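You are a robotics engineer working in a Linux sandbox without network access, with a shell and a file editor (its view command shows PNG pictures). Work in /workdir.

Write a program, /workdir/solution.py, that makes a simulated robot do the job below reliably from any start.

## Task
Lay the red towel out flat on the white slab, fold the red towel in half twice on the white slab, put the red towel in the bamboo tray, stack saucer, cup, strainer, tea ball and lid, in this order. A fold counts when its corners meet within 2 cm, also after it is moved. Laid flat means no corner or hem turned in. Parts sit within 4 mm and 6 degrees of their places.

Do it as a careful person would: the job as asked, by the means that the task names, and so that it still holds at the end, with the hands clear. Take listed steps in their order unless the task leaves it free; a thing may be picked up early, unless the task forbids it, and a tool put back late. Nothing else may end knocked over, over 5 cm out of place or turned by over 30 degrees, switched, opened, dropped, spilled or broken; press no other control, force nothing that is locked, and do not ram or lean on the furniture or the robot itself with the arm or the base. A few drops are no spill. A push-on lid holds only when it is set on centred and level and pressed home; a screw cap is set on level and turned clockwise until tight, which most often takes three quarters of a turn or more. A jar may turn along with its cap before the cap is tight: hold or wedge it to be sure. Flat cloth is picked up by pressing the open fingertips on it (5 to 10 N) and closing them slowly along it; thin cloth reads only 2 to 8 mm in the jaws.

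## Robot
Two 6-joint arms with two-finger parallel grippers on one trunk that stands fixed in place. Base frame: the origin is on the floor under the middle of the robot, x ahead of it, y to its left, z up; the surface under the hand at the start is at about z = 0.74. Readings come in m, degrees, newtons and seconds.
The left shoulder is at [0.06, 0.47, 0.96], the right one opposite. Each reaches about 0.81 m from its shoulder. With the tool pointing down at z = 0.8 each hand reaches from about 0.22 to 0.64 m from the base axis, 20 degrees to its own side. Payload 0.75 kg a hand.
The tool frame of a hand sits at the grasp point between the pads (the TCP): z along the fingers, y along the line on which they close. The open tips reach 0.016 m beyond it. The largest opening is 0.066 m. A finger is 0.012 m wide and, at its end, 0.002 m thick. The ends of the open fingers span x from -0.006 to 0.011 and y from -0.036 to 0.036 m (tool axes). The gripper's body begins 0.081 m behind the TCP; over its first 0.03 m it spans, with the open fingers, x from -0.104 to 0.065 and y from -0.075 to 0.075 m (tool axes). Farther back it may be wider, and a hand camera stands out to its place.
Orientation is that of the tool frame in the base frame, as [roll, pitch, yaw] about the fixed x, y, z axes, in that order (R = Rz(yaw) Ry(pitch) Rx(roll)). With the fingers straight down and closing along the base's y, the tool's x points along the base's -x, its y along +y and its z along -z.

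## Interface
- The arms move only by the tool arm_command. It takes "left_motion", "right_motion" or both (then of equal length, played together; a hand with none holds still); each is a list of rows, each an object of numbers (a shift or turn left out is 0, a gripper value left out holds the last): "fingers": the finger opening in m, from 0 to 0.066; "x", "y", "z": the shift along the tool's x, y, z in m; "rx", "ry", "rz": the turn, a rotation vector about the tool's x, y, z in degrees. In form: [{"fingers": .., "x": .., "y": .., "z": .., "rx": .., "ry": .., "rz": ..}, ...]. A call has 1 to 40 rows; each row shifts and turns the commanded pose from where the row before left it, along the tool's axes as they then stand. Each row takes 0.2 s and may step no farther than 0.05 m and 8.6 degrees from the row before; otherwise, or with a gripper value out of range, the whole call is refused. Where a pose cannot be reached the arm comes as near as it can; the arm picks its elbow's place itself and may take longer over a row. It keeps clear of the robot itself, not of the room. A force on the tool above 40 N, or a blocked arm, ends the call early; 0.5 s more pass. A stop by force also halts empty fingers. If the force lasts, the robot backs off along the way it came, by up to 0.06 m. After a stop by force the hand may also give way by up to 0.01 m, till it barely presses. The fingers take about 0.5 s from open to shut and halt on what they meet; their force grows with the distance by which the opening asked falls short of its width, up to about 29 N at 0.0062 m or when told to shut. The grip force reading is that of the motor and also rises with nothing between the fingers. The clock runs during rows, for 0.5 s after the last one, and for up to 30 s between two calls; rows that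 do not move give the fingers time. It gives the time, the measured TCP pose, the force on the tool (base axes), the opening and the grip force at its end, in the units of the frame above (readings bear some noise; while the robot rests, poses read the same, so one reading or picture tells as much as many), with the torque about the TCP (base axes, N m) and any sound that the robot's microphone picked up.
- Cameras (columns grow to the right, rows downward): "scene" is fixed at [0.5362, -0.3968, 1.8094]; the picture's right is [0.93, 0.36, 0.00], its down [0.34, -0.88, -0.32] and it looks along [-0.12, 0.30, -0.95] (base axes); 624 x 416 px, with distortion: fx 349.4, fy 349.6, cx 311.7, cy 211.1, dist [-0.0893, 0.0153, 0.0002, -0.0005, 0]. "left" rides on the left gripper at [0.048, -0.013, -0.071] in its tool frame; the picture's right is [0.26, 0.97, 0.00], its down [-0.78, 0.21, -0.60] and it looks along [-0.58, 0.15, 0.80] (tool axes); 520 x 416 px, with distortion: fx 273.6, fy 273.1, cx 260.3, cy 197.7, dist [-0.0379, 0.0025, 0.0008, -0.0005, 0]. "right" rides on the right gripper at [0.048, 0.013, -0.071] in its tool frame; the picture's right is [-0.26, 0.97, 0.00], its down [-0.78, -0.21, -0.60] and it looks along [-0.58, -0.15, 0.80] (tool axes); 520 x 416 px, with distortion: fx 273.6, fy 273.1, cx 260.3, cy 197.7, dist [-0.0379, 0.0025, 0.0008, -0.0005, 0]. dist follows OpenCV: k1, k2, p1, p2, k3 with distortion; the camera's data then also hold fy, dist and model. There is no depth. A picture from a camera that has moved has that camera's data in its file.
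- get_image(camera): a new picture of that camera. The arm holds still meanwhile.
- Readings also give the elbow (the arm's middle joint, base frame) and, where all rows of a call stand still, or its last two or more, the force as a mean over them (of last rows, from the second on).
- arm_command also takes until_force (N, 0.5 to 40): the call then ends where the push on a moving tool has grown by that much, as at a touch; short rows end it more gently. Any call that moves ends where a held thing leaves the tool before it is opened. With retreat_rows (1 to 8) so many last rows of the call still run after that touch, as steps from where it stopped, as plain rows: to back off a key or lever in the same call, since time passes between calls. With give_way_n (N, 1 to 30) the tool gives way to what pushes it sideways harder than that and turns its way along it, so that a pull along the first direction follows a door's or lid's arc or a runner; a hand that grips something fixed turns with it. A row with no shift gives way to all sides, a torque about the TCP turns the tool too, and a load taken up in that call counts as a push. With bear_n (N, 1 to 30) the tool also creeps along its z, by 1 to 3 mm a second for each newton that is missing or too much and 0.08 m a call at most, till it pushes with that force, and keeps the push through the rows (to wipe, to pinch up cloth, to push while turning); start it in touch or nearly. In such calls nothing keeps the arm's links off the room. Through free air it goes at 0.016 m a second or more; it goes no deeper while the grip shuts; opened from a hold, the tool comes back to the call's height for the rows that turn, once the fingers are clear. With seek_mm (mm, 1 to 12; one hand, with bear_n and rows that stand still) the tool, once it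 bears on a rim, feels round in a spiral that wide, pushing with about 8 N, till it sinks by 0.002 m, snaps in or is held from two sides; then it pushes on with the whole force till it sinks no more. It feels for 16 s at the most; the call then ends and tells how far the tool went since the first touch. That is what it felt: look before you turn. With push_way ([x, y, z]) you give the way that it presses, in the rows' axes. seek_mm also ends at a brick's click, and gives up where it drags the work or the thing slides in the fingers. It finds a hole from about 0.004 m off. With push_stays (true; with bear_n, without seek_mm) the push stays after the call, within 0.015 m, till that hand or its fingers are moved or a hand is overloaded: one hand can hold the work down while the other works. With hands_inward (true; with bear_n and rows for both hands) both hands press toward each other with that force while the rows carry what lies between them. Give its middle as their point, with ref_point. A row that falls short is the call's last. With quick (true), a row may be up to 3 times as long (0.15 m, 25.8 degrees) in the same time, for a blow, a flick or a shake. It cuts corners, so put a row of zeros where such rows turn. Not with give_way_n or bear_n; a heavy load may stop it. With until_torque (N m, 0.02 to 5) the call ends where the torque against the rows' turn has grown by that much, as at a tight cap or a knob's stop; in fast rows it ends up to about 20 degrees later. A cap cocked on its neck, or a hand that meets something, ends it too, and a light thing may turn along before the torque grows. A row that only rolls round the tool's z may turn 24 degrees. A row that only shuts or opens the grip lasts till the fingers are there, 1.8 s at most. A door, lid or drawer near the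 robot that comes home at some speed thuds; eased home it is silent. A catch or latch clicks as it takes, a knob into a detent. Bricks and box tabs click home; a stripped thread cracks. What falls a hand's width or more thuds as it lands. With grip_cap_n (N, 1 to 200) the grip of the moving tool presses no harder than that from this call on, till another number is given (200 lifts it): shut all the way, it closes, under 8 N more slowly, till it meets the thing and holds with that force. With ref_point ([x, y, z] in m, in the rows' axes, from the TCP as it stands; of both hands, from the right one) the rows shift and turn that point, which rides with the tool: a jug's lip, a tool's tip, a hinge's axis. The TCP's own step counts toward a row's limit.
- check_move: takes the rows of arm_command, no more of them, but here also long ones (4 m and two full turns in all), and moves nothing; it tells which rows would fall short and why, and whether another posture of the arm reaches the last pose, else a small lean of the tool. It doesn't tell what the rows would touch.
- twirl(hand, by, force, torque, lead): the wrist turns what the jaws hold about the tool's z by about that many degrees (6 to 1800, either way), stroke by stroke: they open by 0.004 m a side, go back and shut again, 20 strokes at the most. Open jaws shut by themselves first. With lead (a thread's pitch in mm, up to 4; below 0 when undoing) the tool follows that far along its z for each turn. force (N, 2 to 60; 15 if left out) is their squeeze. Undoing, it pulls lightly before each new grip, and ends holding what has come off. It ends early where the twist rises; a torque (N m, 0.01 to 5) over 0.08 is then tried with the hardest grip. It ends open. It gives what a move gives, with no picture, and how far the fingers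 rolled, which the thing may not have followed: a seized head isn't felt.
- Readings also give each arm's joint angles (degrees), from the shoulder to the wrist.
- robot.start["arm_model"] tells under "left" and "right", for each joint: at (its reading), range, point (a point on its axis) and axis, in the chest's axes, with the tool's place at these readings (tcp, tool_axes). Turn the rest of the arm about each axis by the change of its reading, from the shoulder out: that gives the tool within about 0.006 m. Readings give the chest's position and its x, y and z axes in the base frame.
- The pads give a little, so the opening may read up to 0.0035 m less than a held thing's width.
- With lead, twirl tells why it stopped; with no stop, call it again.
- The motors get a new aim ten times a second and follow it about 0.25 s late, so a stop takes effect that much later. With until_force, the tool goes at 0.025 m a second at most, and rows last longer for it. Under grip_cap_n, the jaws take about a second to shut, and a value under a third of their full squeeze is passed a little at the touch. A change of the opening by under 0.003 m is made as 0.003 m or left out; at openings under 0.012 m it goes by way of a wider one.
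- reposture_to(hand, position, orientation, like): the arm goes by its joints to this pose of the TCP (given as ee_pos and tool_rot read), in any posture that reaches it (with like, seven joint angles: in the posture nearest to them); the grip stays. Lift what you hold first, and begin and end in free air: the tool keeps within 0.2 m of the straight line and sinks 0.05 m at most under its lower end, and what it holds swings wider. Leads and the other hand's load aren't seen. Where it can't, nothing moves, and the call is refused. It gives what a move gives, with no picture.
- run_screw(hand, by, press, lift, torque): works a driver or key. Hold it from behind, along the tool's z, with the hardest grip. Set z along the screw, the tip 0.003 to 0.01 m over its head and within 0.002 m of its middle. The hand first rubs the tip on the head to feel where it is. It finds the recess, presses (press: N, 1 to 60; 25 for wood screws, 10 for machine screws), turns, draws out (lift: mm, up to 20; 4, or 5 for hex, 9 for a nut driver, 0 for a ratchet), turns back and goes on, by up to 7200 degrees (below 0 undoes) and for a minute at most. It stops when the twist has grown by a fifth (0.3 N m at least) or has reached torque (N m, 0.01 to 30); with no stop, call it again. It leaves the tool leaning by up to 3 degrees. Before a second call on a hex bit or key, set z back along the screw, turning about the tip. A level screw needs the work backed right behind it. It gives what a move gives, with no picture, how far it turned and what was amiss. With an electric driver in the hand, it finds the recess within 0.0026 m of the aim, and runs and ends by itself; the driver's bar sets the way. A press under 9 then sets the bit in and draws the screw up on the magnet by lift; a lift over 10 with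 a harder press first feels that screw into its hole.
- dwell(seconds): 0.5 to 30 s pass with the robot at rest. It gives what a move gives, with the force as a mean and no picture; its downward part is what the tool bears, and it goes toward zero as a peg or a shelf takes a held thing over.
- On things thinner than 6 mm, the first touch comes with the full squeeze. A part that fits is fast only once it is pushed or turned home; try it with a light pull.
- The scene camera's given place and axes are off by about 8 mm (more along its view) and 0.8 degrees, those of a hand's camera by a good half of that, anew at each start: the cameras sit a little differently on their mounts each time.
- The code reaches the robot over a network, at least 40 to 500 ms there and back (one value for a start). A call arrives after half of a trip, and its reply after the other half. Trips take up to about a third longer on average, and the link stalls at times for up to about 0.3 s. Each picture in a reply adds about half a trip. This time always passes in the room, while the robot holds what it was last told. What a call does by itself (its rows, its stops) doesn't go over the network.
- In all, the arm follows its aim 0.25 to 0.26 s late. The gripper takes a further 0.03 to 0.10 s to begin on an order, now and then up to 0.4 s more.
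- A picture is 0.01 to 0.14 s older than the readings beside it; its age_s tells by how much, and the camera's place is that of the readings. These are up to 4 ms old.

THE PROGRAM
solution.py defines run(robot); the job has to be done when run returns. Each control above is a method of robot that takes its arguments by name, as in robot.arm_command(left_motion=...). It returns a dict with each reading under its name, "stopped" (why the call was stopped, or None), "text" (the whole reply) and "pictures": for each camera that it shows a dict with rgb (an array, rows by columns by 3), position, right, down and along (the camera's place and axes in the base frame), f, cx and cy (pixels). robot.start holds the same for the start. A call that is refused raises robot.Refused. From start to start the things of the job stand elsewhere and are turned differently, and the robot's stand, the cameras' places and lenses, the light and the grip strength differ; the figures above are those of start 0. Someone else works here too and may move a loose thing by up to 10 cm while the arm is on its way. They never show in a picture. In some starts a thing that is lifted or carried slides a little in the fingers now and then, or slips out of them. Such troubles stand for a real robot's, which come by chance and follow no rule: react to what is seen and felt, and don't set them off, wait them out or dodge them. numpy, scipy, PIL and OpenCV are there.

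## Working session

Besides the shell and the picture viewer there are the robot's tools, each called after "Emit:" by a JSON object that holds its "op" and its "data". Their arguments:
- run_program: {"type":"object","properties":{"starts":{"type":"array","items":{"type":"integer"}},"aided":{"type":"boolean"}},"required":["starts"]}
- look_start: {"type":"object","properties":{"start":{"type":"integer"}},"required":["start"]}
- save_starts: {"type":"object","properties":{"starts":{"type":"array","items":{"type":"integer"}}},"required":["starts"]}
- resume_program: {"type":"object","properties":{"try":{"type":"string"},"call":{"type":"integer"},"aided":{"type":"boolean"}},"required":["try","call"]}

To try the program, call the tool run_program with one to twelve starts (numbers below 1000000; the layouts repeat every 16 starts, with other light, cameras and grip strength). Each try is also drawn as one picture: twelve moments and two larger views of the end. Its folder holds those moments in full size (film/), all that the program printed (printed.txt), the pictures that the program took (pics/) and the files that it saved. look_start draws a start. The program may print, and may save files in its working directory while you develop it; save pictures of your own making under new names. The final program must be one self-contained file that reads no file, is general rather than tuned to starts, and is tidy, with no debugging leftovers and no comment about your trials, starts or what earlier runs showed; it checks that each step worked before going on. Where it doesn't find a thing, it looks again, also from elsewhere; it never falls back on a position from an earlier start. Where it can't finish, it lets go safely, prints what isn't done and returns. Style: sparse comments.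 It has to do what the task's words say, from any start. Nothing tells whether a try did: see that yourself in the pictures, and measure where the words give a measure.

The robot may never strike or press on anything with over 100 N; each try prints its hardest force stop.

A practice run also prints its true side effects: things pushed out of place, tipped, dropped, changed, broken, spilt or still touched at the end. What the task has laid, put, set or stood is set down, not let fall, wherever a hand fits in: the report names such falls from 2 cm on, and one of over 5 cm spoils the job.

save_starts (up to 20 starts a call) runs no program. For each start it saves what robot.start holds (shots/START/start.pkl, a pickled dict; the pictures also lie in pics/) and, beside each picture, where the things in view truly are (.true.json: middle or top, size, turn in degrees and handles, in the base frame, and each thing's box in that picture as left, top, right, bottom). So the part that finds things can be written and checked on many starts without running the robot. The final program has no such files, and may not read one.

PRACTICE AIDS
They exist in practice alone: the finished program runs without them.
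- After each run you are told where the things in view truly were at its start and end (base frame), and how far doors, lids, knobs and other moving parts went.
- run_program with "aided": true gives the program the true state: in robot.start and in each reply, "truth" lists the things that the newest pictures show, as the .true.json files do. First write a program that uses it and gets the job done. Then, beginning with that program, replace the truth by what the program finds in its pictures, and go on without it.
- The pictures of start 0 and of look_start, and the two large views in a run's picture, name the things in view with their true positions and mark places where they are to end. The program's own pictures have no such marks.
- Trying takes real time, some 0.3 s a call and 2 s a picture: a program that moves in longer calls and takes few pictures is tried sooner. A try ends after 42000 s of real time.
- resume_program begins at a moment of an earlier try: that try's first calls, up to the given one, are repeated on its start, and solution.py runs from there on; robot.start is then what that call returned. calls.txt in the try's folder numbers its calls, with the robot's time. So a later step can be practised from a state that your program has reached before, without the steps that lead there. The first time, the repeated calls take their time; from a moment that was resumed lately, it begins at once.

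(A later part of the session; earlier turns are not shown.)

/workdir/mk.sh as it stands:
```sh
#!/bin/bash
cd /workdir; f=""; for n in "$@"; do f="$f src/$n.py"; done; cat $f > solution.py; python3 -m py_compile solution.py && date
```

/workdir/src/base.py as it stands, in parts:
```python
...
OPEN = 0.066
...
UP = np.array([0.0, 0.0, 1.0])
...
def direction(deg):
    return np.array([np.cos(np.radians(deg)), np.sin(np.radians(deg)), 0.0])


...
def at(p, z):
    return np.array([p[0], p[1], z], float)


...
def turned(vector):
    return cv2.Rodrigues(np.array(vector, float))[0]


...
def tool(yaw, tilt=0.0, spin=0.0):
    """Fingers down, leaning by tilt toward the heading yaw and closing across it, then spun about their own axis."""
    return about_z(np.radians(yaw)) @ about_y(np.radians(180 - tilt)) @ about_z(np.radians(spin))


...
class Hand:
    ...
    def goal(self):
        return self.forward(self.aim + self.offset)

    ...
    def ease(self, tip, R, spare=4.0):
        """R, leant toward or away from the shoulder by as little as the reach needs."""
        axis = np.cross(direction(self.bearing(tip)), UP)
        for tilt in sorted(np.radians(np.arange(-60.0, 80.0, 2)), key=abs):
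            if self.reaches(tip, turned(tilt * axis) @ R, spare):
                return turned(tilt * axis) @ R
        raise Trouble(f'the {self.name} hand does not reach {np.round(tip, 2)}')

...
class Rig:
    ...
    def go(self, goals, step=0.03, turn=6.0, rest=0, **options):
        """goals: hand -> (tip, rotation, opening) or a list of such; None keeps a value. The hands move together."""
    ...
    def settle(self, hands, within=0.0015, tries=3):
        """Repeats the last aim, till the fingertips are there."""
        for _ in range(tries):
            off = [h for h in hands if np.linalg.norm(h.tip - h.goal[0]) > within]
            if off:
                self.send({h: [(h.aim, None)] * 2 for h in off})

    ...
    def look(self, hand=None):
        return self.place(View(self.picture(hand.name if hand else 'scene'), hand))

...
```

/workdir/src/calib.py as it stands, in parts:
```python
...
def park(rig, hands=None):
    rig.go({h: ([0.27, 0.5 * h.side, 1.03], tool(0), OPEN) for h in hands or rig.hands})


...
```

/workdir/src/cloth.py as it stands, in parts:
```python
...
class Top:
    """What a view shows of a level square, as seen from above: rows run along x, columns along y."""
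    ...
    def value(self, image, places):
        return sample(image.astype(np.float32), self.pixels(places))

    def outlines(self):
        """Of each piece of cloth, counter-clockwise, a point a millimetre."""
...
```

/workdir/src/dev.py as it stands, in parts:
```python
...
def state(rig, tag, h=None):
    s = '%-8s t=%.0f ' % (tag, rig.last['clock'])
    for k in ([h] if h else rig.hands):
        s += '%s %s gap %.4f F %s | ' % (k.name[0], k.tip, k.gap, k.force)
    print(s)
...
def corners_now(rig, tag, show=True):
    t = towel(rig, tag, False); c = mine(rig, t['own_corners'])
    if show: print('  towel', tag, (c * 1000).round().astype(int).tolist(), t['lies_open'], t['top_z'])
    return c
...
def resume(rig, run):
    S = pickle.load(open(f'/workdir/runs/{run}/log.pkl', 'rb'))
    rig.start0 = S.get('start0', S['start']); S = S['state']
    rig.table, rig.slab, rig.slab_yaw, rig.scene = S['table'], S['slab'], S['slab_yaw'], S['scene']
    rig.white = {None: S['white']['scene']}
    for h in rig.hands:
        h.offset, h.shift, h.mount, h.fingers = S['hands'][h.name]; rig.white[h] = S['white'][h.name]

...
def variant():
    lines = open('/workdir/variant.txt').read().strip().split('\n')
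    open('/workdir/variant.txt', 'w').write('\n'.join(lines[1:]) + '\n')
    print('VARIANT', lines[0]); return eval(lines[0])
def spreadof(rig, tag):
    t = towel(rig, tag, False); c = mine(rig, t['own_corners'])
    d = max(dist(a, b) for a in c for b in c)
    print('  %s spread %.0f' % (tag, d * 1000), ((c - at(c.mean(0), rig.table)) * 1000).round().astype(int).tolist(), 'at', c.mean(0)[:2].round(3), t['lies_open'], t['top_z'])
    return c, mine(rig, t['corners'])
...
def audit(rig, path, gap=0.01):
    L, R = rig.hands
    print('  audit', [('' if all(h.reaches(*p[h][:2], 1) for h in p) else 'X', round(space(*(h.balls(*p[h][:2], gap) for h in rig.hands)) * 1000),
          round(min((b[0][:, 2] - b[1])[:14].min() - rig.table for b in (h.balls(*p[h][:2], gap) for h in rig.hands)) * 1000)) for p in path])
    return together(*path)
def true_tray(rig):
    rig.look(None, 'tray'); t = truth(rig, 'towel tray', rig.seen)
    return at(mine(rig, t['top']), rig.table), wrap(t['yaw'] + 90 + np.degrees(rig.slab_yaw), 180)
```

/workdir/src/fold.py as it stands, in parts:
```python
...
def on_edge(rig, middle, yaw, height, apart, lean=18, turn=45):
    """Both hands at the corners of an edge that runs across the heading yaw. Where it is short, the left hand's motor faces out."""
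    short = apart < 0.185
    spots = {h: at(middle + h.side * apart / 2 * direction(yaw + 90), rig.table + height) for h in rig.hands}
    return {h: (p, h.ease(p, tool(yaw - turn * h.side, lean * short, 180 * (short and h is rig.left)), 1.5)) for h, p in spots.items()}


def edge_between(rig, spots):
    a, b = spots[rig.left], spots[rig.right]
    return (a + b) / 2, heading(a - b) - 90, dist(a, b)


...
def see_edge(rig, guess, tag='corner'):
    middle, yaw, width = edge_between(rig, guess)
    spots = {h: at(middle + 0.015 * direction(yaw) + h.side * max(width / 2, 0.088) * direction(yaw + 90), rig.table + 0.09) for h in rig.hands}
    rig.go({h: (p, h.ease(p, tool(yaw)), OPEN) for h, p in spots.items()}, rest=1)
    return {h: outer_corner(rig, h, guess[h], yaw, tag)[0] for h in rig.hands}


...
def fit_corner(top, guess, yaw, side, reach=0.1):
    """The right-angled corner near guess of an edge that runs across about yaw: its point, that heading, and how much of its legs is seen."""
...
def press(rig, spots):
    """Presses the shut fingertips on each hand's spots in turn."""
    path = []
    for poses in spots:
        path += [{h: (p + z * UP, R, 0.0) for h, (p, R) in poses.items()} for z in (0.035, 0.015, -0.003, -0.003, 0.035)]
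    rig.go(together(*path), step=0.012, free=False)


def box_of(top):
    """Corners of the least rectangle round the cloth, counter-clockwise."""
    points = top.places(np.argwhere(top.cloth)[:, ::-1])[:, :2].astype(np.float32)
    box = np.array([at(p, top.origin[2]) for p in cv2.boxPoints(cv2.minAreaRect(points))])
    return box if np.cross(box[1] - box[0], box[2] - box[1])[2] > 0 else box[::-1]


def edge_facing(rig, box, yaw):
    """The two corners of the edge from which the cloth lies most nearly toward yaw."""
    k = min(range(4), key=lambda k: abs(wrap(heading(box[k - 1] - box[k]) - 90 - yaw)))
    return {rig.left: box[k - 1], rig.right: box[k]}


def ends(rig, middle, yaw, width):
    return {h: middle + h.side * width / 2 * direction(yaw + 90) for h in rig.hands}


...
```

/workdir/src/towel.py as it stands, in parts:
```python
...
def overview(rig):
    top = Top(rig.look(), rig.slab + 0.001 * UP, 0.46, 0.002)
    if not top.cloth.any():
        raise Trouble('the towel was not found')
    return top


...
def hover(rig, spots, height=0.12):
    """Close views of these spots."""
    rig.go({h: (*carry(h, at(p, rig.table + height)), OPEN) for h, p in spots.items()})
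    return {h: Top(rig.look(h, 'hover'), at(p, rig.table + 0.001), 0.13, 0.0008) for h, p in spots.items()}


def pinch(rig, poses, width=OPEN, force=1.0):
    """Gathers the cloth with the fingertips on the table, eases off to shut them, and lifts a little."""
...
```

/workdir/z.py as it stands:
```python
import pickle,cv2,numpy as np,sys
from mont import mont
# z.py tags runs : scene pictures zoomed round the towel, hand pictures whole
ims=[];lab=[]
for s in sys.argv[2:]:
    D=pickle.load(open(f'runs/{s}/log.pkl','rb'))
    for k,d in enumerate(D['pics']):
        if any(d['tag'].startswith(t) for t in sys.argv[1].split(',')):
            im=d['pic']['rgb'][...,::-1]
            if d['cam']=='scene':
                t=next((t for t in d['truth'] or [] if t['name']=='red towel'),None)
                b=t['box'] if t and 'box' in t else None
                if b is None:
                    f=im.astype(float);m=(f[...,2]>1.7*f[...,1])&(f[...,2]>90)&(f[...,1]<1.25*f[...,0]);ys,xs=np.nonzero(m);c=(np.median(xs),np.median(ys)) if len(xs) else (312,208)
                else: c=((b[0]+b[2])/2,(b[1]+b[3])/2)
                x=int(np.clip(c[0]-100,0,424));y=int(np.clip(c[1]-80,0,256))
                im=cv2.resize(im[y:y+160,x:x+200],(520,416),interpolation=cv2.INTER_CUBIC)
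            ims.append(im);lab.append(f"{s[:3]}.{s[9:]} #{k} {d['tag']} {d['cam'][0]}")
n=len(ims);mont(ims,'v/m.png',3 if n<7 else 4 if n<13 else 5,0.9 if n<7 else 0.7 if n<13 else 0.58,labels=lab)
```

View /workdir/v/m.png

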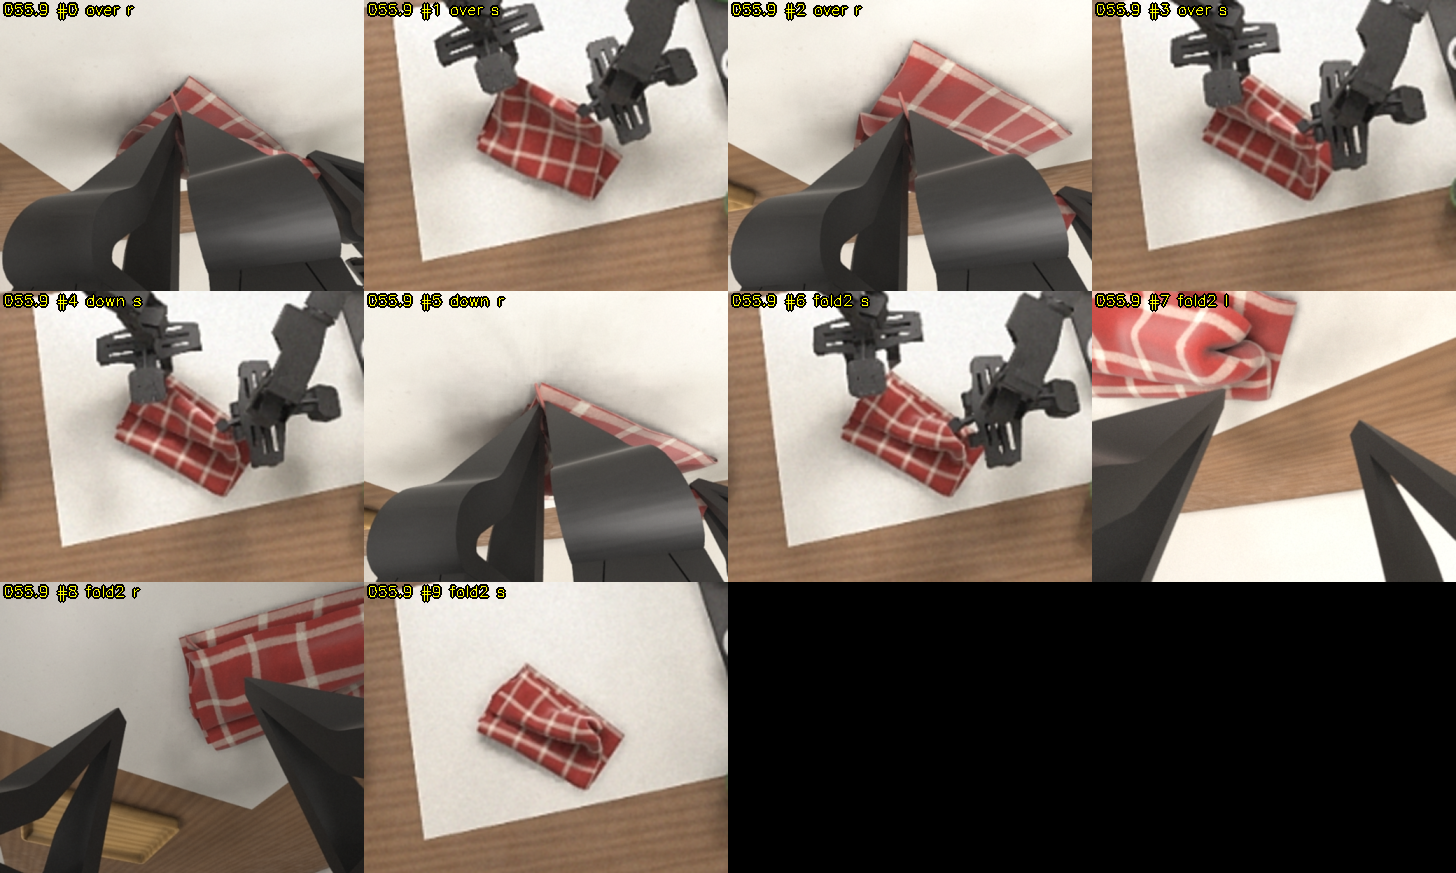

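```bash
cd /workdir
cat > src/e29.py <<'E'

def job(rig):
    L, R = rig.hands
    resume(rig, '054_start9'); z = rig.table; V = variant()
    m, yaw, apart = edge_between(rig, {h: h.tip for h in rig.hands}); apart += 0.006
    m0, yaw = np.array([0.29, 0.085, z]), -35
    rig.go(audit(rig, [on_edge(rig, m0 + s * direction(yaw), yaw, h, apart, turn=t) for s, h, t in [(0.305, 0.09, 45), (0.27, 0.07, 60), (0.235, 0.05, V['turn'])]]), step=0.012, rest=1, free=False)
    guess = at(R.tip - 0.035 * direction(yaw), z)
    point, yaw, score = fit_corner(Top(rig.look(R, 'over'), guess + 0.002 * UP, 0.13, 0.0008), guess, yaw, -1)
    print(point, yaw, score); corners_now(rig, 'over')
    def E(s, h, w=apart): return on_edge(rig, point + s * direction(yaw) + (apart / 2 + V['t']) * direction(yaw + 90), yaw, h, w, turn=V['turn'])
    rig.go(audit(rig, [E(0.03, 0.04), E(0.018, 0.025), E(V['s'], 0.014, apart - 0.002)]), step=0.01, free=False)
    spreadof(rig, 'down'); state(rig, 'down'); rig.look(R, 'down')
    rig.go({h: [(None, None, 0.012), (None, None, 0.024), (h.goal[0] + 0.06 * UP,)] for h in rig.hands}, step=0.015, free=False)
    rig.go({h: (h.goal[0] + 0.05 * UP + 0.06 * h.side * direction(yaw + 90),) for h in rig.hands})
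    see_edge(rig, ends(rig, point + 0.097 * direction(yaw + 90), yaw, 0.195), 'fold2'); park(rig); spreadof(rig, 'fold2')
E
echo "dict(turn=80,s=0.009,t=0.016)" > variant.txt; sed -n 13,15p <(tail -19 runs/054_start9/calls.txt)
./mk.sh base cam calib cloth dev towel tray fold e29
```

```text
245 356.9 s arm_command
246 357.0 s get_image
247 358.5 s arm_command
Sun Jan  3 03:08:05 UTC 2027
```

Emit:
{"op": "resume_program", "data": {"try": "054_start9", "call": 244, "aided": true}}

```text
start 9: the program ran to its end; ended at 380 s after 13 calls; force stops 0; side effects: towel tray was pushed out of place; picture: runs/056_start9/film.png
truly, at the start (base frame, m): red towel middle [0.563, 0.052, 0.76], its own corners [[0.603, 0.163, 0.741], [0.512, 0.047, 0.741], [0.54, -0.07, 0.741], [0.663, 0.089, 0.741]], 22% lying open; white slab top [0.448, -0.02, 0.74], turned -90.0 degrees; towel tray top [0.435, -0.298, 0.746], turned -84.0 degrees; green saucer middle [0.303, 0.278, 0.757], turned -137.0 degrees; green tea cup middle [0.668, 0.216, 0.773], turned -141.0 degrees; tea strainer middle [0.464, 0.261, 0.771], turned 169.0 degrees; pressed tea ball middle [0.53, 0.27, 0.762], turned -87.0 degrees; green cup lid middle [0.551, 0.357, 0.766], turned -88.0 degrees; bamboo tray middle [0.435, -0.298, 0.751], turned -84.0 degrees
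truly, at the end (base frame, m): red towel middle [0.528, -0.038, 0.75], its own corners [[0.422, -0.067, 0.747], [0.44, -0.064, 0.746], [0.432, -0.078, 0.741], [0.42, -0.067, 0.741]], 26% lying open; white slab top [0.448, -0.02, 0.74], turned -90.0 degrees; towel tray top [0.423, -0.451, 0.746], turned -90.0 degrees; green saucer middle [0.303, 0.278, 0.757], turned -137.0 degrees; green tea cup middle [0.668, 0.216, 0.773], turned -141.0 degrees; tea strainer middle [0.464, 0.261, 0.771], turned 169.0 degrees; pressed tea ball middle [0.53, 0.27, 0.762], turned -87.0 degrees; green cup lid middle [0.551, 0.357, 0.766], turned -88.0 degrees; bamboo tray middle [0.423, -0.451, 0.751], turned -90.0 degrees; tea board middle [0.415, 0.309, 0.747], turned -86.0 degrees
VARIANT dict(turn=80,s=0.009,t=0.016)
  audit [('', 78, 112), ('', 78, 115), ('', 65, 106)]
[ 0.4147 -0.0748  0.7392] -45 32.46157702292916
  towel over [[425, -128, 780], [437, -117, 787], [426, -86, 740], [415, -75, 740]] 0.25 0.817
  audit [('', 64, 90), ('', 63, 78), ('', 61, 70)]
  down spread 20 [[-3, -5, 3], [10, 4, 10], [2, -5, 1], [-10, 6, 1]] at [ 0.423 -0.08 ] 0.24 0.787
down     t=361 l [0.5369 0.039  0.7438] gap 0.0023 F [ 13.5 -12.1  -1.5] | r [ 0.4349 -0.0755  0.7444] gap 0.0021 F [-2.8 -4.7  2.3] | 
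    fold2 left [549.  86.] True
    fold2 right [419. -63.] True
  fold2 spread 20 [[-7, 2, 7], [11, 5, 6], [4, -9, 1], [-9, 2, 1]] at [ 0.429 -0.066] 0.26 0.78
```

```bash
cd /workdir && python3 z.py over,down,fold2 056_start9
```

```text
(no output)
```

View /workdir/v/m.png

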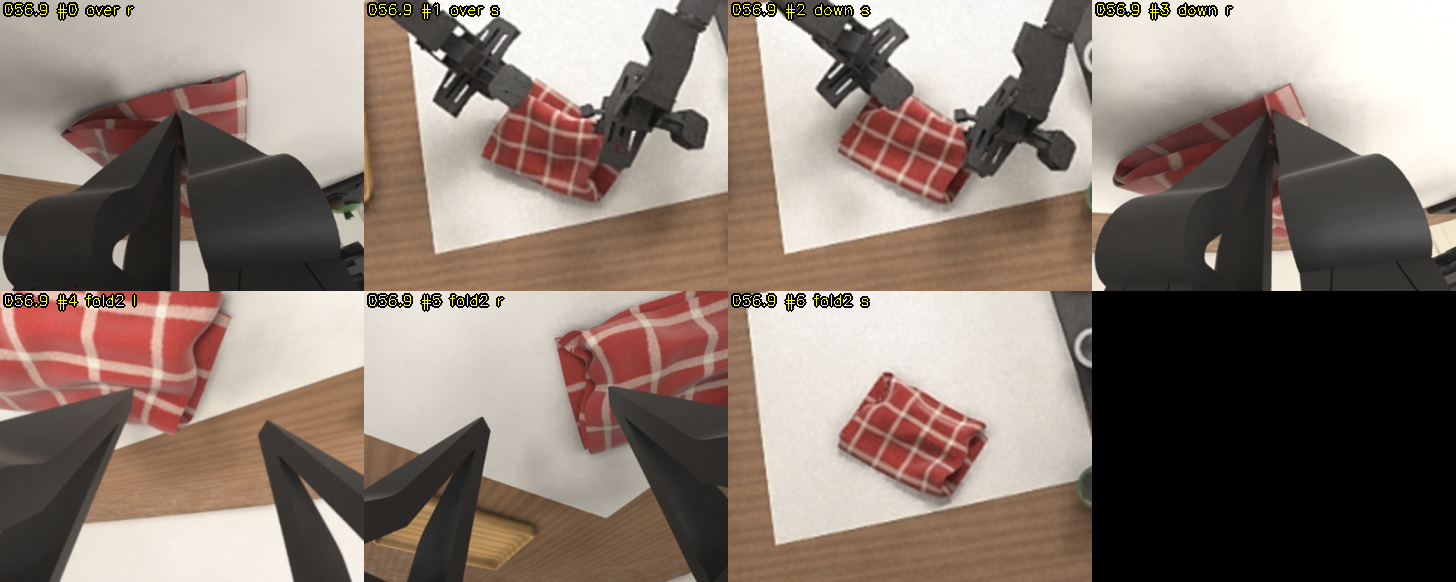

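```bash
cd /workdir
tail -1 runs/056_start9/calls.txt; cat > src/e30.py <<'E'

def job(rig):
    L, R = rig.hands
    resume(rig, '056_start9'); z = rig.table; V = variant()
    box = box_of(overview(rig)); e = edge_facing(rig, box, -45); m, yaw, w = edge_between(rig, e)
    rig.go({R: (at(e[R] + 0.02 * direction(yaw + 45), z + 0.09), R.ease(at(e[R], z + 0.09), tool(yaw + 45)), OPEN)}, rest=1)
    point, yaw, score = fit_corner(Top(rig.look(R, 'corner'), at(e[R], z + 0.003), 0.13, 0.0008), at(e[R], z), yaw, -1)
    print(point, yaw, score); spreadof(rig, 'begin')
    p = point + V['bite'] * direction(yaw + 45)
    if not pinch(rig, {R: (p, tool(yaw + 45))}): return
    spreadof(rig, 'shut')
    d = direction(yaw + 55)
    for s, h in ((0.015, 0.05), (0.05, 0.13), (0.08, 0.25)):
        rig.go({R: (p + s * d + h * UP,)}, step=0.012, free=False); spreadof(rig, 'lift')
    rig.look(R, 'lift')
    c, a = true_tray(rig)
    end = c - 0.085 * direction(a) + 0.055 * direction(a + 90); d = direction(a - 35)
    Rt = tool(a - 45)
    rig.go({R: (end + 0.13 * d + 0.25 * UP, Rt)}, step=0.02, free=False); spreadof(rig, 'over')
    for s, h in ((0.13, 0.19), (0.08, 0.13), (0.03, 0.07), (0.0, 0.016)):
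        rig.go({R: (end + s * d + h * UP, Rt)}, step=0.012, free=False); spreadof(rig, 'lay')
    rig.go({R: [(None, None, 0.012), (None, None, 0.024), (R.goal[0] + 0.06 * UP,)]}, step=0.015, free=False)
    hover(rig, {R: c}, 0.17); park(rig); spreadof(rig, 'end')
E
echo "dict(bite=0.028)" > variant.txt
./mk.sh base cam calib cloth dev towel tray fold e30
```

```text
257 379.6 s get_image
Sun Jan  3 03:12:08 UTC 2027
```

Emit:
{"op": "resume_program", "data": {"try": "056_start9", "call": 257, "aided": true}}

```text
start 9: the program ran to its end; ended at 420 s after 33 calls; force stops 0; side effects: towel tray was pushed out of place; picture: runs/057_start9/film.png
truly, at the start (base frame, m): red towel middle [0.563, 0.052, 0.76], its own corners [[0.603, 0.163, 0.741], [0.512, 0.047, 0.741], [0.54, -0.07, 0.741], [0.663, 0.089, 0.741]], 22% lying open; white slab top [0.448, -0.02, 0.74], turned -90.0 degrees; towel tray top [0.435, -0.298, 0.746], turned -84.0 degrees; green saucer middle [0.303, 0.278, 0.757], turned -137.0 degrees; green tea cup middle [0.668, 0.216, 0.773], turned -141.0 degrees; tea strainer middle [0.464, 0.261, 0.771], turned 169.0 degrees; pressed tea ball middle [0.53, 0.27, 0.762], turned -87.0 degrees; green cup lid middle [0.551, 0.357, 0.766], turned -88.0 degrees; bamboo tray middle [0.435, -0.298, 0.751], turned -84.0 degrees
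truly, at the end (base frame, m): red towel middle [0.395, -0.445, 0.761], its own corners [[0.317, -0.362, 0.755], [0.335, -0.368, 0.759], [0.341, -0.38, 0.747], [0.333, -0.373, 0.747]], 22% lying open; white slab top [0.448, -0.02, 0.74], turned -90.0 degrees; towel tray top [0.423, -0.451, 0.746], turned -90.0 degrees; green saucer middle [0.303, 0.278, 0.757], turned -137.0 degrees; green tea cup middle [0.668, 0.216, 0.773], turned -141.0 degrees; tea strainer middle [0.464, 0.261, 0.771], turned 169.0 degrees; pressed tea ball middle [0.53, 0.27, 0.762], turned -87.0 degrees; green cup lid middle [0.551, 0.357, 0.766], turned -88.0 degrees; bamboo tray middle [0.423, -0.451, 0.751], turned -90.0 degrees; tea board middle [0.415, 0.309, 0.747], turned -86.0 degrees
VARIANT dict(bite=0.028)
[ 0.4197 -0.0628  0.7392] -45.440052940844836 36.48789959975798
  begin spread 20 [[-7, 2, 7], [11, 5, 6], [4, -9, 1], [-9, 2, 1]] at [ 0.429 -0.066] 0.26 0.78
  pinch right down [1.9 0.4 1.7] shut [0.4 3.9 2. ] gap 0.0068 6.7 t 392.7
  shut spread 23 [[-9, -4, 28], [12, 5, 17], [3, 1, 1], [-7, -3, 17]] at [ 0.431 -0.063] 0.21 0.786
  lift spread 23 [[-9, -5, 71], [12, 6, 60], [3, 3, 42], [-7, -4, 59]] at [ 0.445 -0.065] 0.2 0.823
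  lift spread 25 [[-10, -6, 146], [13, 5, 137], [4, 3, 119], [-7, -3, 135]] at [ 0.479 -0.06 ] 0.14 0.899
  lift spread 26 [[-12, -7, 259], [12, 4, 256], [7, 6, 236], [-6, -3, 248]] at [ 0.506 -0.054] 0.12 1.02
  over spread 24 [[-10, 4, 274], [13, -6, 262], [5, 0, 243], [-8, 3, 260]] at [ 0.435 -0.458] 0.11 1.022
  lay spread 24 [[-9, 4, 213], [13, -6, 202], [4, 0, 182], [-7, 2, 199]] at [ 0.434 -0.459] 0.12 0.961
  lay spread 24 [[-10, 4, 154], [13, -6, 143], [5, -1, 124], [-8, 2, 141]] at [ 0.392 -0.427] 0.13 0.903
  lay spread 24 [[-10, 4, 95], [13, -6, 84], [5, 0, 63], [-8, 3, 81]] at [ 0.353 -0.399] 0.17 0.845
  lay spread 24 [[-10, 4, 42], [12, -5, 32], [5, -1, 9], [-8, 3, 27]] at [ 0.329 -0.382] 0.2 0.799
  end spread 30 [[-15, 9, 15], [3, 3, 19], [10, -9, 7], [2, -2, 7]] at [ 0.335 -0.368] 0.22 0.788
```

```bash
cd /workdir && python3 z.py corner,shut,lift,over,lay,hover,end 057_start9
```

```text
(no output)
```

View /workdir/v/m.png

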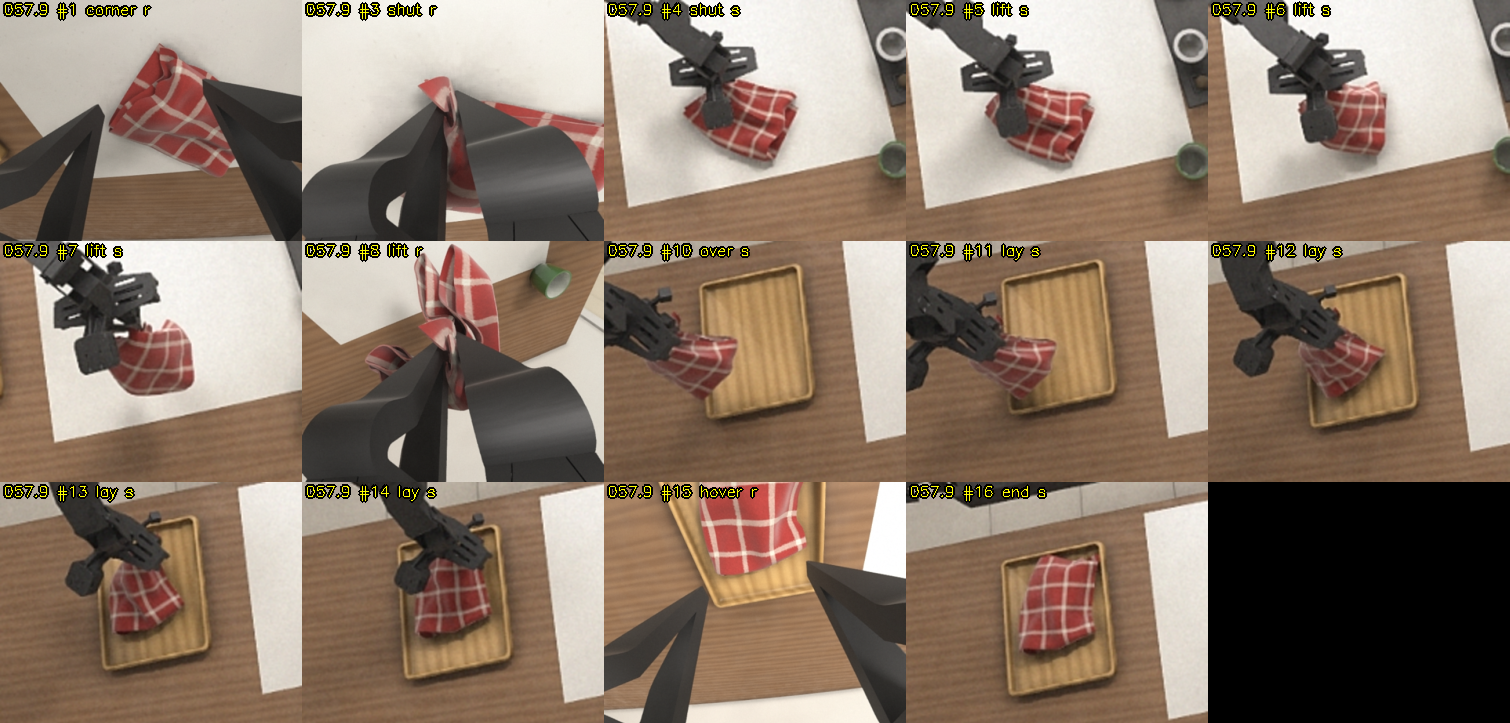

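```bash
cd /workdir
cat > src/e31.py <<'E'

def job(rig):
    L, R = rig.hands
    resume(rig, '056_start9'); z = rig.table; V = variant()
    box = box_of(overview(rig)); e = edge_facing(rig, box, 135); m, yaw, w = edge_between(rig, e)
    rig.go({R: (at(e[L] + 0.02 * direction(yaw - 45), z + 0.09), R.ease(at(e[L], z + 0.09), tool(yaw - 45)), OPEN)}, rest=1)
    point, yaw, score = fit_corner(Top(rig.look(R, 'corner'), at(e[L], z + 0.008), 0.13, 0.0008), at(e[L], z), yaw, 1)
    print(point, yaw, score); spreadof(rig, 'begin')
    p = point + V['bite'] * direction(yaw - 45)
    if not pinch(rig, {R: (p, tool(yaw - 45))}): return
    spreadof(rig, 'shut')
    d = direction(yaw - 55)
    for s, h in ((0.015, 0.05), (0.05, 0.13), (0.08, 0.25)):
        rig.go({R: (p + s * d + h * UP,)}, step=0.012, free=False); spreadof(rig, 'lift')
    rig.look(R, 'lift')
    c, a = true_tray(rig)
    end = c - 0.07 * direction(a) - 0.045 * direction(a + 90); d = direction(a + 35)
    Rt = tool(a + 45)
    rig.go({R: (end + 0.11 * d + 0.25 * UP, Rt)}, step=0.02, free=False); spreadof(rig, 'over')
    for s, h in ((0.1, 0.19), (0.06, 0.13), (0.02, 0.07), (0.0, 0.016)):
        rig.go({R: (end + s * d + h * UP, Rt)}, step=0.012, free=False); spreadof(rig, 'lay')
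    rig.go({R: [(None, None, 0.012), (None, None, 0.024), (R.goal[0] + 0.06 * UP,)]}, step=0.015, free=False)
    hover(rig, {R: c - [0.05, 0, 0]}, 0.17); park(rig); spreadof(rig, 'end')
E
echo "dict(bite=0.028)" > variant.txt
./mk.sh base cam calib cloth dev towel tray fold e31
```

```text
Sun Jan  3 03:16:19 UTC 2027
```

Emit:
{"op": "resume_program", "data": {"try": "056_start9", "call": 257, "aided": true}}

```text
start 9: the program ran to its end; ended at 417 s after 33 calls; force stops 0; side effects: towel tray was pushed out of place; picture: runs/058_start9/film.png
truly, at the start (base frame, m): red towel middle [0.563, 0.052, 0.76], its own corners [[0.603, 0.163, 0.741], [0.512, 0.047, 0.741], [0.54, -0.07, 0.741], [0.663, 0.089, 0.741]], 22% lying open; white slab top [0.448, -0.02, 0.74], turned -90.0 degrees; towel tray top [0.435, -0.298, 0.746], turned -84.0 degrees; green saucer middle [0.303, 0.278, 0.757], turned -137.0 degrees; green tea cup middle [0.668, 0.216, 0.773], turned -141.0 degrees; tea strainer middle [0.464, 0.261, 0.771], turned 169.0 degrees; pressed tea ball middle [0.53, 0.27, 0.762], turned -87.0 degrees; green cup lid middle [0.551, 0.357, 0.766], turned -88.0 degrees; bamboo tray middle [0.435, -0.298, 0.751], turned -84.0 degrees
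truly, at the end (base frame, m): red towel middle [0.404, -0.449, 0.765], its own corners [[0.351, -0.421, 0.747], [0.344, -0.389, 0.747], [0.336, -0.454, 0.747], [0.364, -0.428, 0.75]], 20% lying open; white slab top [0.448, -0.02, 0.74], turned -90.0 degrees; towel tray top [0.423, -0.451, 0.746], turned -90.0 degrees; green saucer middle [0.303, 0.278, 0.757], turned -137.0 degrees; green tea cup middle [0.668, 0.216, 0.773], turned -141.0 degrees; tea strainer middle [0.464, 0.261, 0.771], turned 169.0 degrees; pressed tea ball middle [0.53, 0.27, 0.762], turned -87.0 degrees; green cup lid middle [0.551, 0.357, 0.766], turned -88.0 degrees; bamboo tray middle [0.423, -0.451, 0.751], turned -90.0 degrees; tea board middle [0.415, 0.309, 0.747], turned -86.0 degrees
VARIANT dict(bite=0.028)
[ 0.5205 -0.1573  0.7392] -221.44005131322606 46.45071822139458
  begin spread 20 [[-7, 2, 7], [11, 5, 6], [4, -9, 1], [-9, 2, 1]] at [ 0.429 -0.066] 0.26 0.78
  pinch right down [ 1.2 -2.1 -0.5] shut [-0.2  0.4  0.9] gap 0.0032 27.9 t 390.6
  shut spread 25 [[-11, 6, 5], [6, 4, 5], [8, -11, 1], [-3, 0, 1]] at [ 0.43 -0.07] 0.23 0.789
  lift spread 29 [[-15, 5, 1], [9, 3, 13], [10, -10, 2], [-3, 2, 1]] at [ 0.44  -0.079] 0.22 0.828
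  lift spread 20 [[-11, -6, 40], [-3, 6, 84], [8, -3, 61], [6, 2, 53]] at [ 0.486 -0.089] 0.14 0.897
  lift spread 18 [[-11, -3, 159], [1, 4, 197], [5, -7, 188], [5, 7, 172]] at [ 0.486 -0.057] 0.12 1.017
  over spread 21 [[-14, 4, 175], [7, 2, 214], [1, -5, 196], [5, 0, 186]] at [ 0.409 -0.41 ] 0.12 1.028
  lay spread 21 [[-14, 3, 115], [7, 2, 154], [2, -4, 136], [5, 0, 126]] at [ 0.399 -0.414] 0.12 0.968
  lay spread 21 [[-14, 3, 56], [7, 4, 91], [2, -6, 76], [5, -2, 67]] at [ 0.367 -0.431] 0.13 0.909
  lay spread 40 [[-6, 7, 7], [1, 17, 26], [-9, -21, 9], [14, -2, 7]] at [ 0.357 -0.429] 0.17 0.847
  lay spread 57 [[2, 2, 7], [-8, 30, 12], [-11, -27, 7], [17, -4, 10]] at [ 0.353 -0.422] 0.18 0.805
  end spread 65 [[2, 2, 7], [-5, 34, 7], [-12, -31, 7], [15, -5, 10]] at [ 0.353 -0.42 ] 0.2 0.803
```

```bash
cd /workdir && python3 z.py corner,shut,lift,over,lay,hover,end 058_start9
```

```text
(no output)
```

View /workdir/v/m.png

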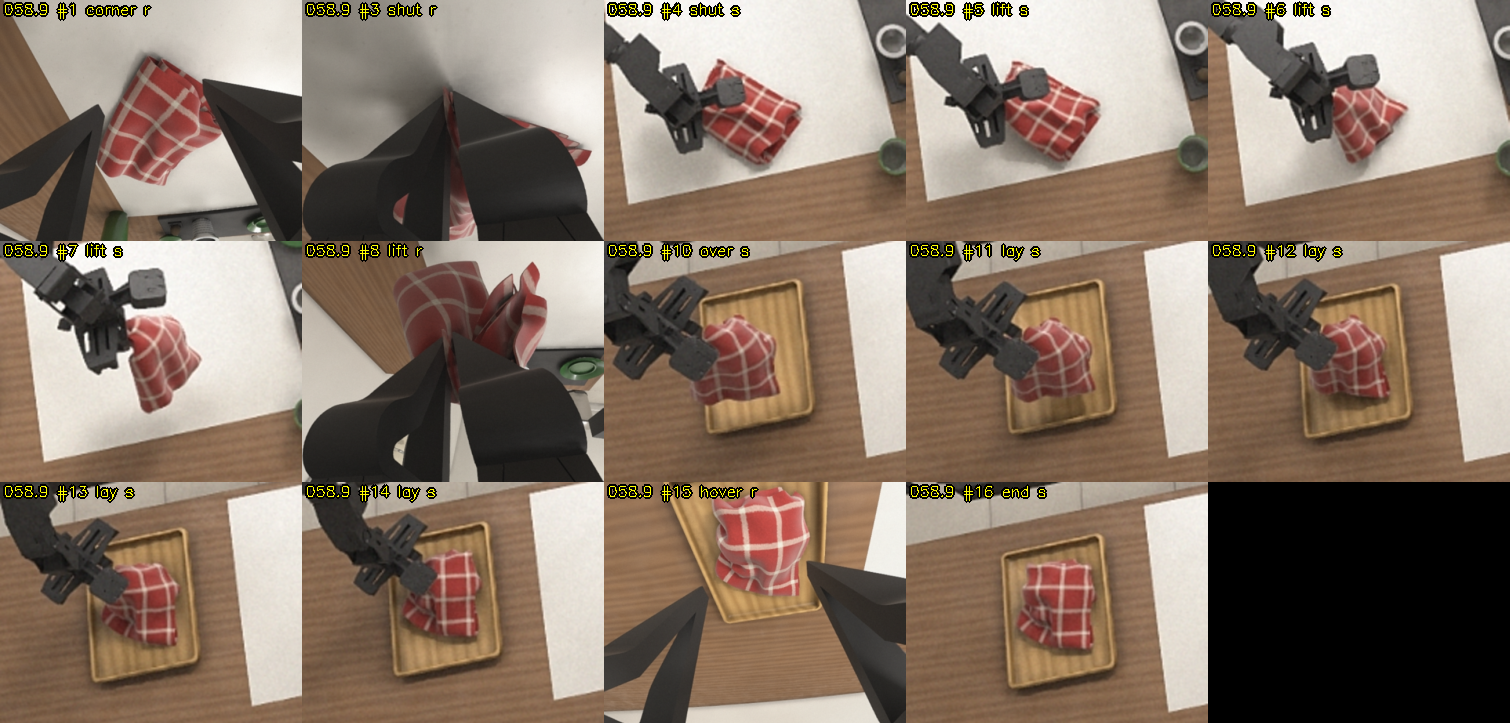

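```bash
cd /workdir
tail -18 runs/057_start9/calls.txt | head -6; cat > src/e32.py <<'E'

def job(rig):
    L, R = rig.hands
    resume(rig, '057_start9'); z = rig.table; V = variant()
    c, a = true_tray(rig)
    end = c - 0.07 * direction(a) + 0.043 * direction(a + 90); d = direction(a - 35)
    Rt = tool(a - 45)
    rig.go({R: [(end + s * d + h * UP, Rt) for s, h in ((0.09, 0.19), (0.05, 0.13), (0.012, 0.07), (0.0, 0.04))]}, step=0.012, free=False); spreadof(rig, 'lay')
    rig.go({R: (end + V['h'] * UP,)}, step=0.008, free=False); spreadof(rig, 'down'); state(rig, 'down', R)
    for w in (0.016, 0.03, 0.045, 0.062):
        rig.go({R: (None, None, w)}, free=False); spreadof(rig, 'open')
    rig.look(R, 'open')
    rig.go({R: (R.goal[0] + 0.07 * UP,)}, step=0.015, free=False); spreadof(rig, 'up'); rig.look(R, 'up')
    for s in (0.02, -0.005):
        press(rig, [{R: (end + s * direction(a - 45) + 0.012 * UP, tool(a + 45))}]); spreadof(rig, 'pressed')
    hover(rig, {R: end}, 0.1); park(rig); spreadof(rig, 'end')
E
echo "dict(h=0.009)" > variant.txt
./mk.sh base cam calib cloth dev towel tray fold e32
```

```text
273 399.9 s get_image
274 400.1 s get_image
275 400.2 s get_image
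276 405.2 s arm_command
277 405.3 s get_image
278 407.0 s arm_command
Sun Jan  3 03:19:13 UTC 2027
```

Emit:
{"op": "resume_program", "data": {"try": "057_start9", "call": 277, "aided": true}}

```text
start 9: the program ran to its end; ended at 432 s after 25 calls; force stops 0; side effects: towel tray was pushed out of place; picture: runs/059_start9/film.png
truly, at the start (base frame, m): red towel middle [0.563, 0.052, 0.76], its own corners [[0.603, 0.163, 0.741], [0.512, 0.047, 0.741], [0.54, -0.07, 0.741], [0.663, 0.089, 0.741]], 22% lying open; white slab top [0.448, -0.02, 0.74], turned -90.0 degrees; towel tray top [0.435, -0.298, 0.746], turned -84.0 degrees; green saucer middle [0.303, 0.278, 0.757], turned -137.0 degrees; green tea cup middle [0.668, 0.216, 0.773], turned -141.0 degrees; tea strainer middle [0.464, 0.261, 0.771], turned 169.0 degrees; pressed tea ball middle [0.53, 0.27, 0.762], turned -87.0 degrees; green cup lid middle [0.551, 0.357, 0.766], turned -88.0 degrees; bamboo tray middle [0.435, -0.298, 0.751], turned -84.0 degrees
truly, at the end (base frame, m): red towel middle [0.397, -0.455, 0.761], its own corners [[0.336, -0.362, 0.747], [0.334, -0.381, 0.75], [0.342, -0.396, 0.747], [0.363, -0.384, 0.747]], 22% lying open; white slab top [0.448, -0.02, 0.74], turned -90.0 degrees; towel tray top [0.423, -0.451, 0.746], turned -90.0 degrees; green saucer middle [0.303, 0.278, 0.757], turned -137.0 degrees; green tea cup middle [0.668, 0.216, 0.773], turned -141.0 degrees; tea strainer middle [0.464, 0.261, 0.771], turned 169.0 degrees; pressed tea ball middle [0.53, 0.27, 0.762], turned -87.0 degrees; green cup lid middle [0.551, 0.357, 0.766], turned -88.0 degrees; bamboo tray middle [0.423, -0.451, 0.751], turned -90.0 degrees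; tea board middle [0.415, 0.309, 0.747], turned -86.0 degrees
VARIANT dict(h=0.009)
  lay spread 23 [[-9, 4, 68], [12, -6, 58], [5, -1, 36], [-7, 2, 54]] at [ 0.343 -0.398] 0.18 0.821
  down spread 24 [[-10, 4, 38], [12, -6, 27], [5, -1, 7], [-7, 2, 23]] at [ 0.344 -0.398] 0.18 0.802
down     t=412 r [ 0.357 -0.406  0.751] gap 0.0059 F [0.3 0.1 3.7] | 
  open spread 25 [[-9, 11, 35], [10, -6, 28], [5, -2, 7], [-6, -2, 10]] at [ 0.345 -0.396] 0.18 0.801
  open spread 25 [[-11, 10, 29], [7, -6, 25], [4, -5, 7], [-1, 1, 7]] at [ 0.344 -0.391] 0.19 0.801
  open spread 25 [[-12, 10, 22], [6, -8, 22], [2, -8, 7], [4, 6, 7]] at [ 0.346 -0.388] 0.19 0.801
  open spread 25 [[-13, 10, 19], [6, -7, 20], [2, -8, 7], [5, 6, 7]] at [ 0.346 -0.388] 0.19 0.8
  up spread 25 [[-12, 11, 22], [6, -6, 21], [2, -9, 7], [4, 5, 7]] at [ 0.347 -0.386] 0.19 0.798
  pressed spread 33 [[-9, 18, 7], [0, -3, 12], [-4, -15, 7], [13, 0, 7]] at [ 0.35  -0.379] 0.22 0.792
  pressed spread 35 [[-8, 19, 7], [-10, 0, 10], [-2, -15, 7], [19, -3, 7]] at [ 0.347 -0.378] 0.22 0.791
  end spread 35 [[-8, 19, 7], [-10, 0, 10], [-2, -15, 7], [19, -3, 7]] at [ 0.347 -0.378] 0.22 0.791
```

```bash
cd /workdir && python3 z.py down,open,up,pressed,hover,end 059_start9
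```

```text
(no output)
```

View /workdir/v/m.png

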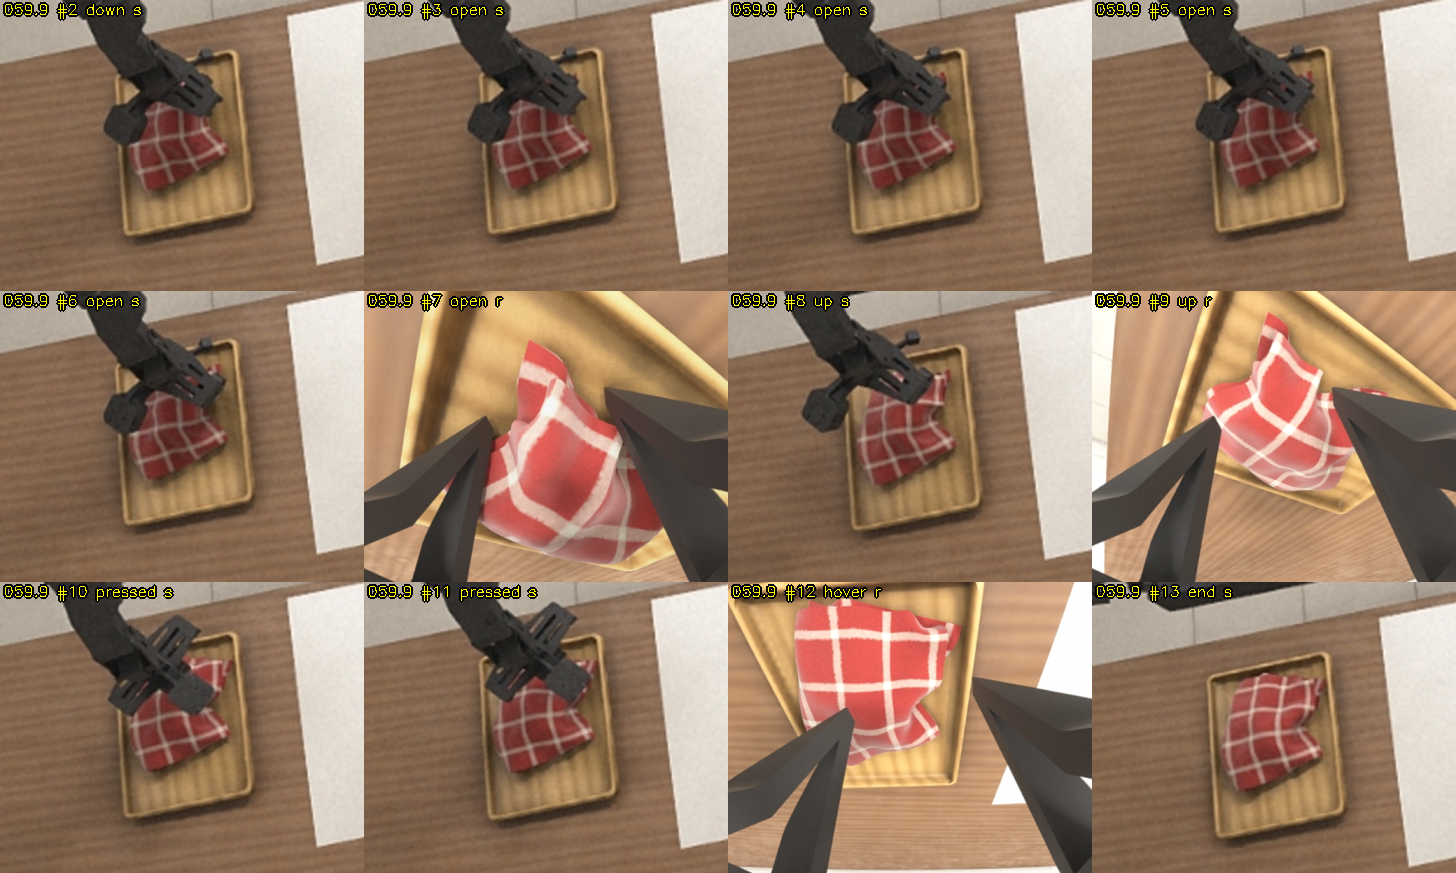

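```bash
cd /workdir
cat > src/e33.py <<'E'

def job(rig):
    L, R = rig.hands
    resume(rig, '056_start9'); z = rig.table; V = variant()
    box = box_of(overview(rig)); e = edge_facing(rig, box, 135); m, yaw, w = edge_between(rig, e)
    p = at(m, z + 0.1); rig.go({R: (p, R.ease(p, tool(yaw - 90)), OPEN)}, rest=1)
    top = Top(rig.look(R, 'spine'), at(m, z + 0.008), 0.13, 0.0008)
    line = np.concatenate([l[top.value(top.open, l) > 0.99] for l in top.outlines()]) - m
    s, t = line @ direction(yaw), line @ direction(yaw + 90)
    s0 = np.median(s[(abs(t) < 0.04) & (abs(s) < 0.03)]); print(m, yaw, s0)
    m = at(m + s0 * direction(yaw), z); way = direction(yaw); spreadof(rig, 'begin')
    W, IN = V['in'] + 0.01, V['in']
    spot = lambda w, h: m + (IN - w / 2) * way + h * UP
    Rt = R.ease(spot(W, 0), turned(np.radians(V['roll']) * direction(yaw - 90)) @ tool(yaw - 90))
    rig.go({R: [(spot(W, 0.06), Rt, W), (spot(W, 0.025),)]}); rig.settle([R], 0.002)
    rig.go({R: (spot(W, 0.0),)}, step=0.006, free=False); spreadof(rig, 'down'); state(rig, 'down', R); rig.look(R, 'down')
    for _ in range(2):
        if rig.go({R: [(spot(w, 0.0), None, w) for w in np.linspace(min(W, R.gap), 0.012, 5)[1:]] + [(spot(0.008, 0.002), None, 0)] * 2}, free=False): break
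    spreadof(rig, 'shut'); state(rig, 'shut', R); rig.look(R, 'shut')
    c, a = true_tray(rig)
    end = c - 0.055 * direction(a + 90)
    p0 = spot(0, 0)
    rig.go({R: (p0 - 0.015 * way + 0.035 * UP,)}, step=0.008, free=False); spreadof(rig, 'lift')
    P = [p0 - 0.015 * way, p0 - 0.06 * way, end + 0.28 * direction(a + 90), end + 0.15 * direction(a + 90)]
    path = []
    for u in np.linspace(0, 1, 7)[1:]:
        q = at((1 - u) ** 3 * P[0] + 3 * u * (1 - u) ** 2 * P[1] + 3 * u * u * (1 - u) * P[2] + u ** 3 * P[3], z + 0.036)
        path.append((q, R.ease(q, tool(yaw - 90 + u * (a - yaw + 90)))))
    for k in (0, 3):
        rig.go({R: path[k:k + 3]}, step=0.015, free=False); spreadof(rig, 'drag')
    for s, h in ((0.08, 0.036), (0.03, 0.03), (0.0, 0.02), (0.0, 0.012)):
        rig.go({R: (end + s * direction(a + 90) + h * UP,)}, step=0.01, free=False); spreadof(rig, 'lay')
    rig.go({R: [(None, None, 0.014), (None, None, 0.03), (R.goal[0] + 0.06 * UP,)]}, step=0.015, free=False)
    hover(rig, {R: c - [0.05, 0, 0]}, 0.17); park(rig); spreadof(rig, 'end')
E
echo "{'in':0.028,'roll':0}" > variant.txt
./mk.sh base cam calib cloth dev towel tray fold e33
```

```text
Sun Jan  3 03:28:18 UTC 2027
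```

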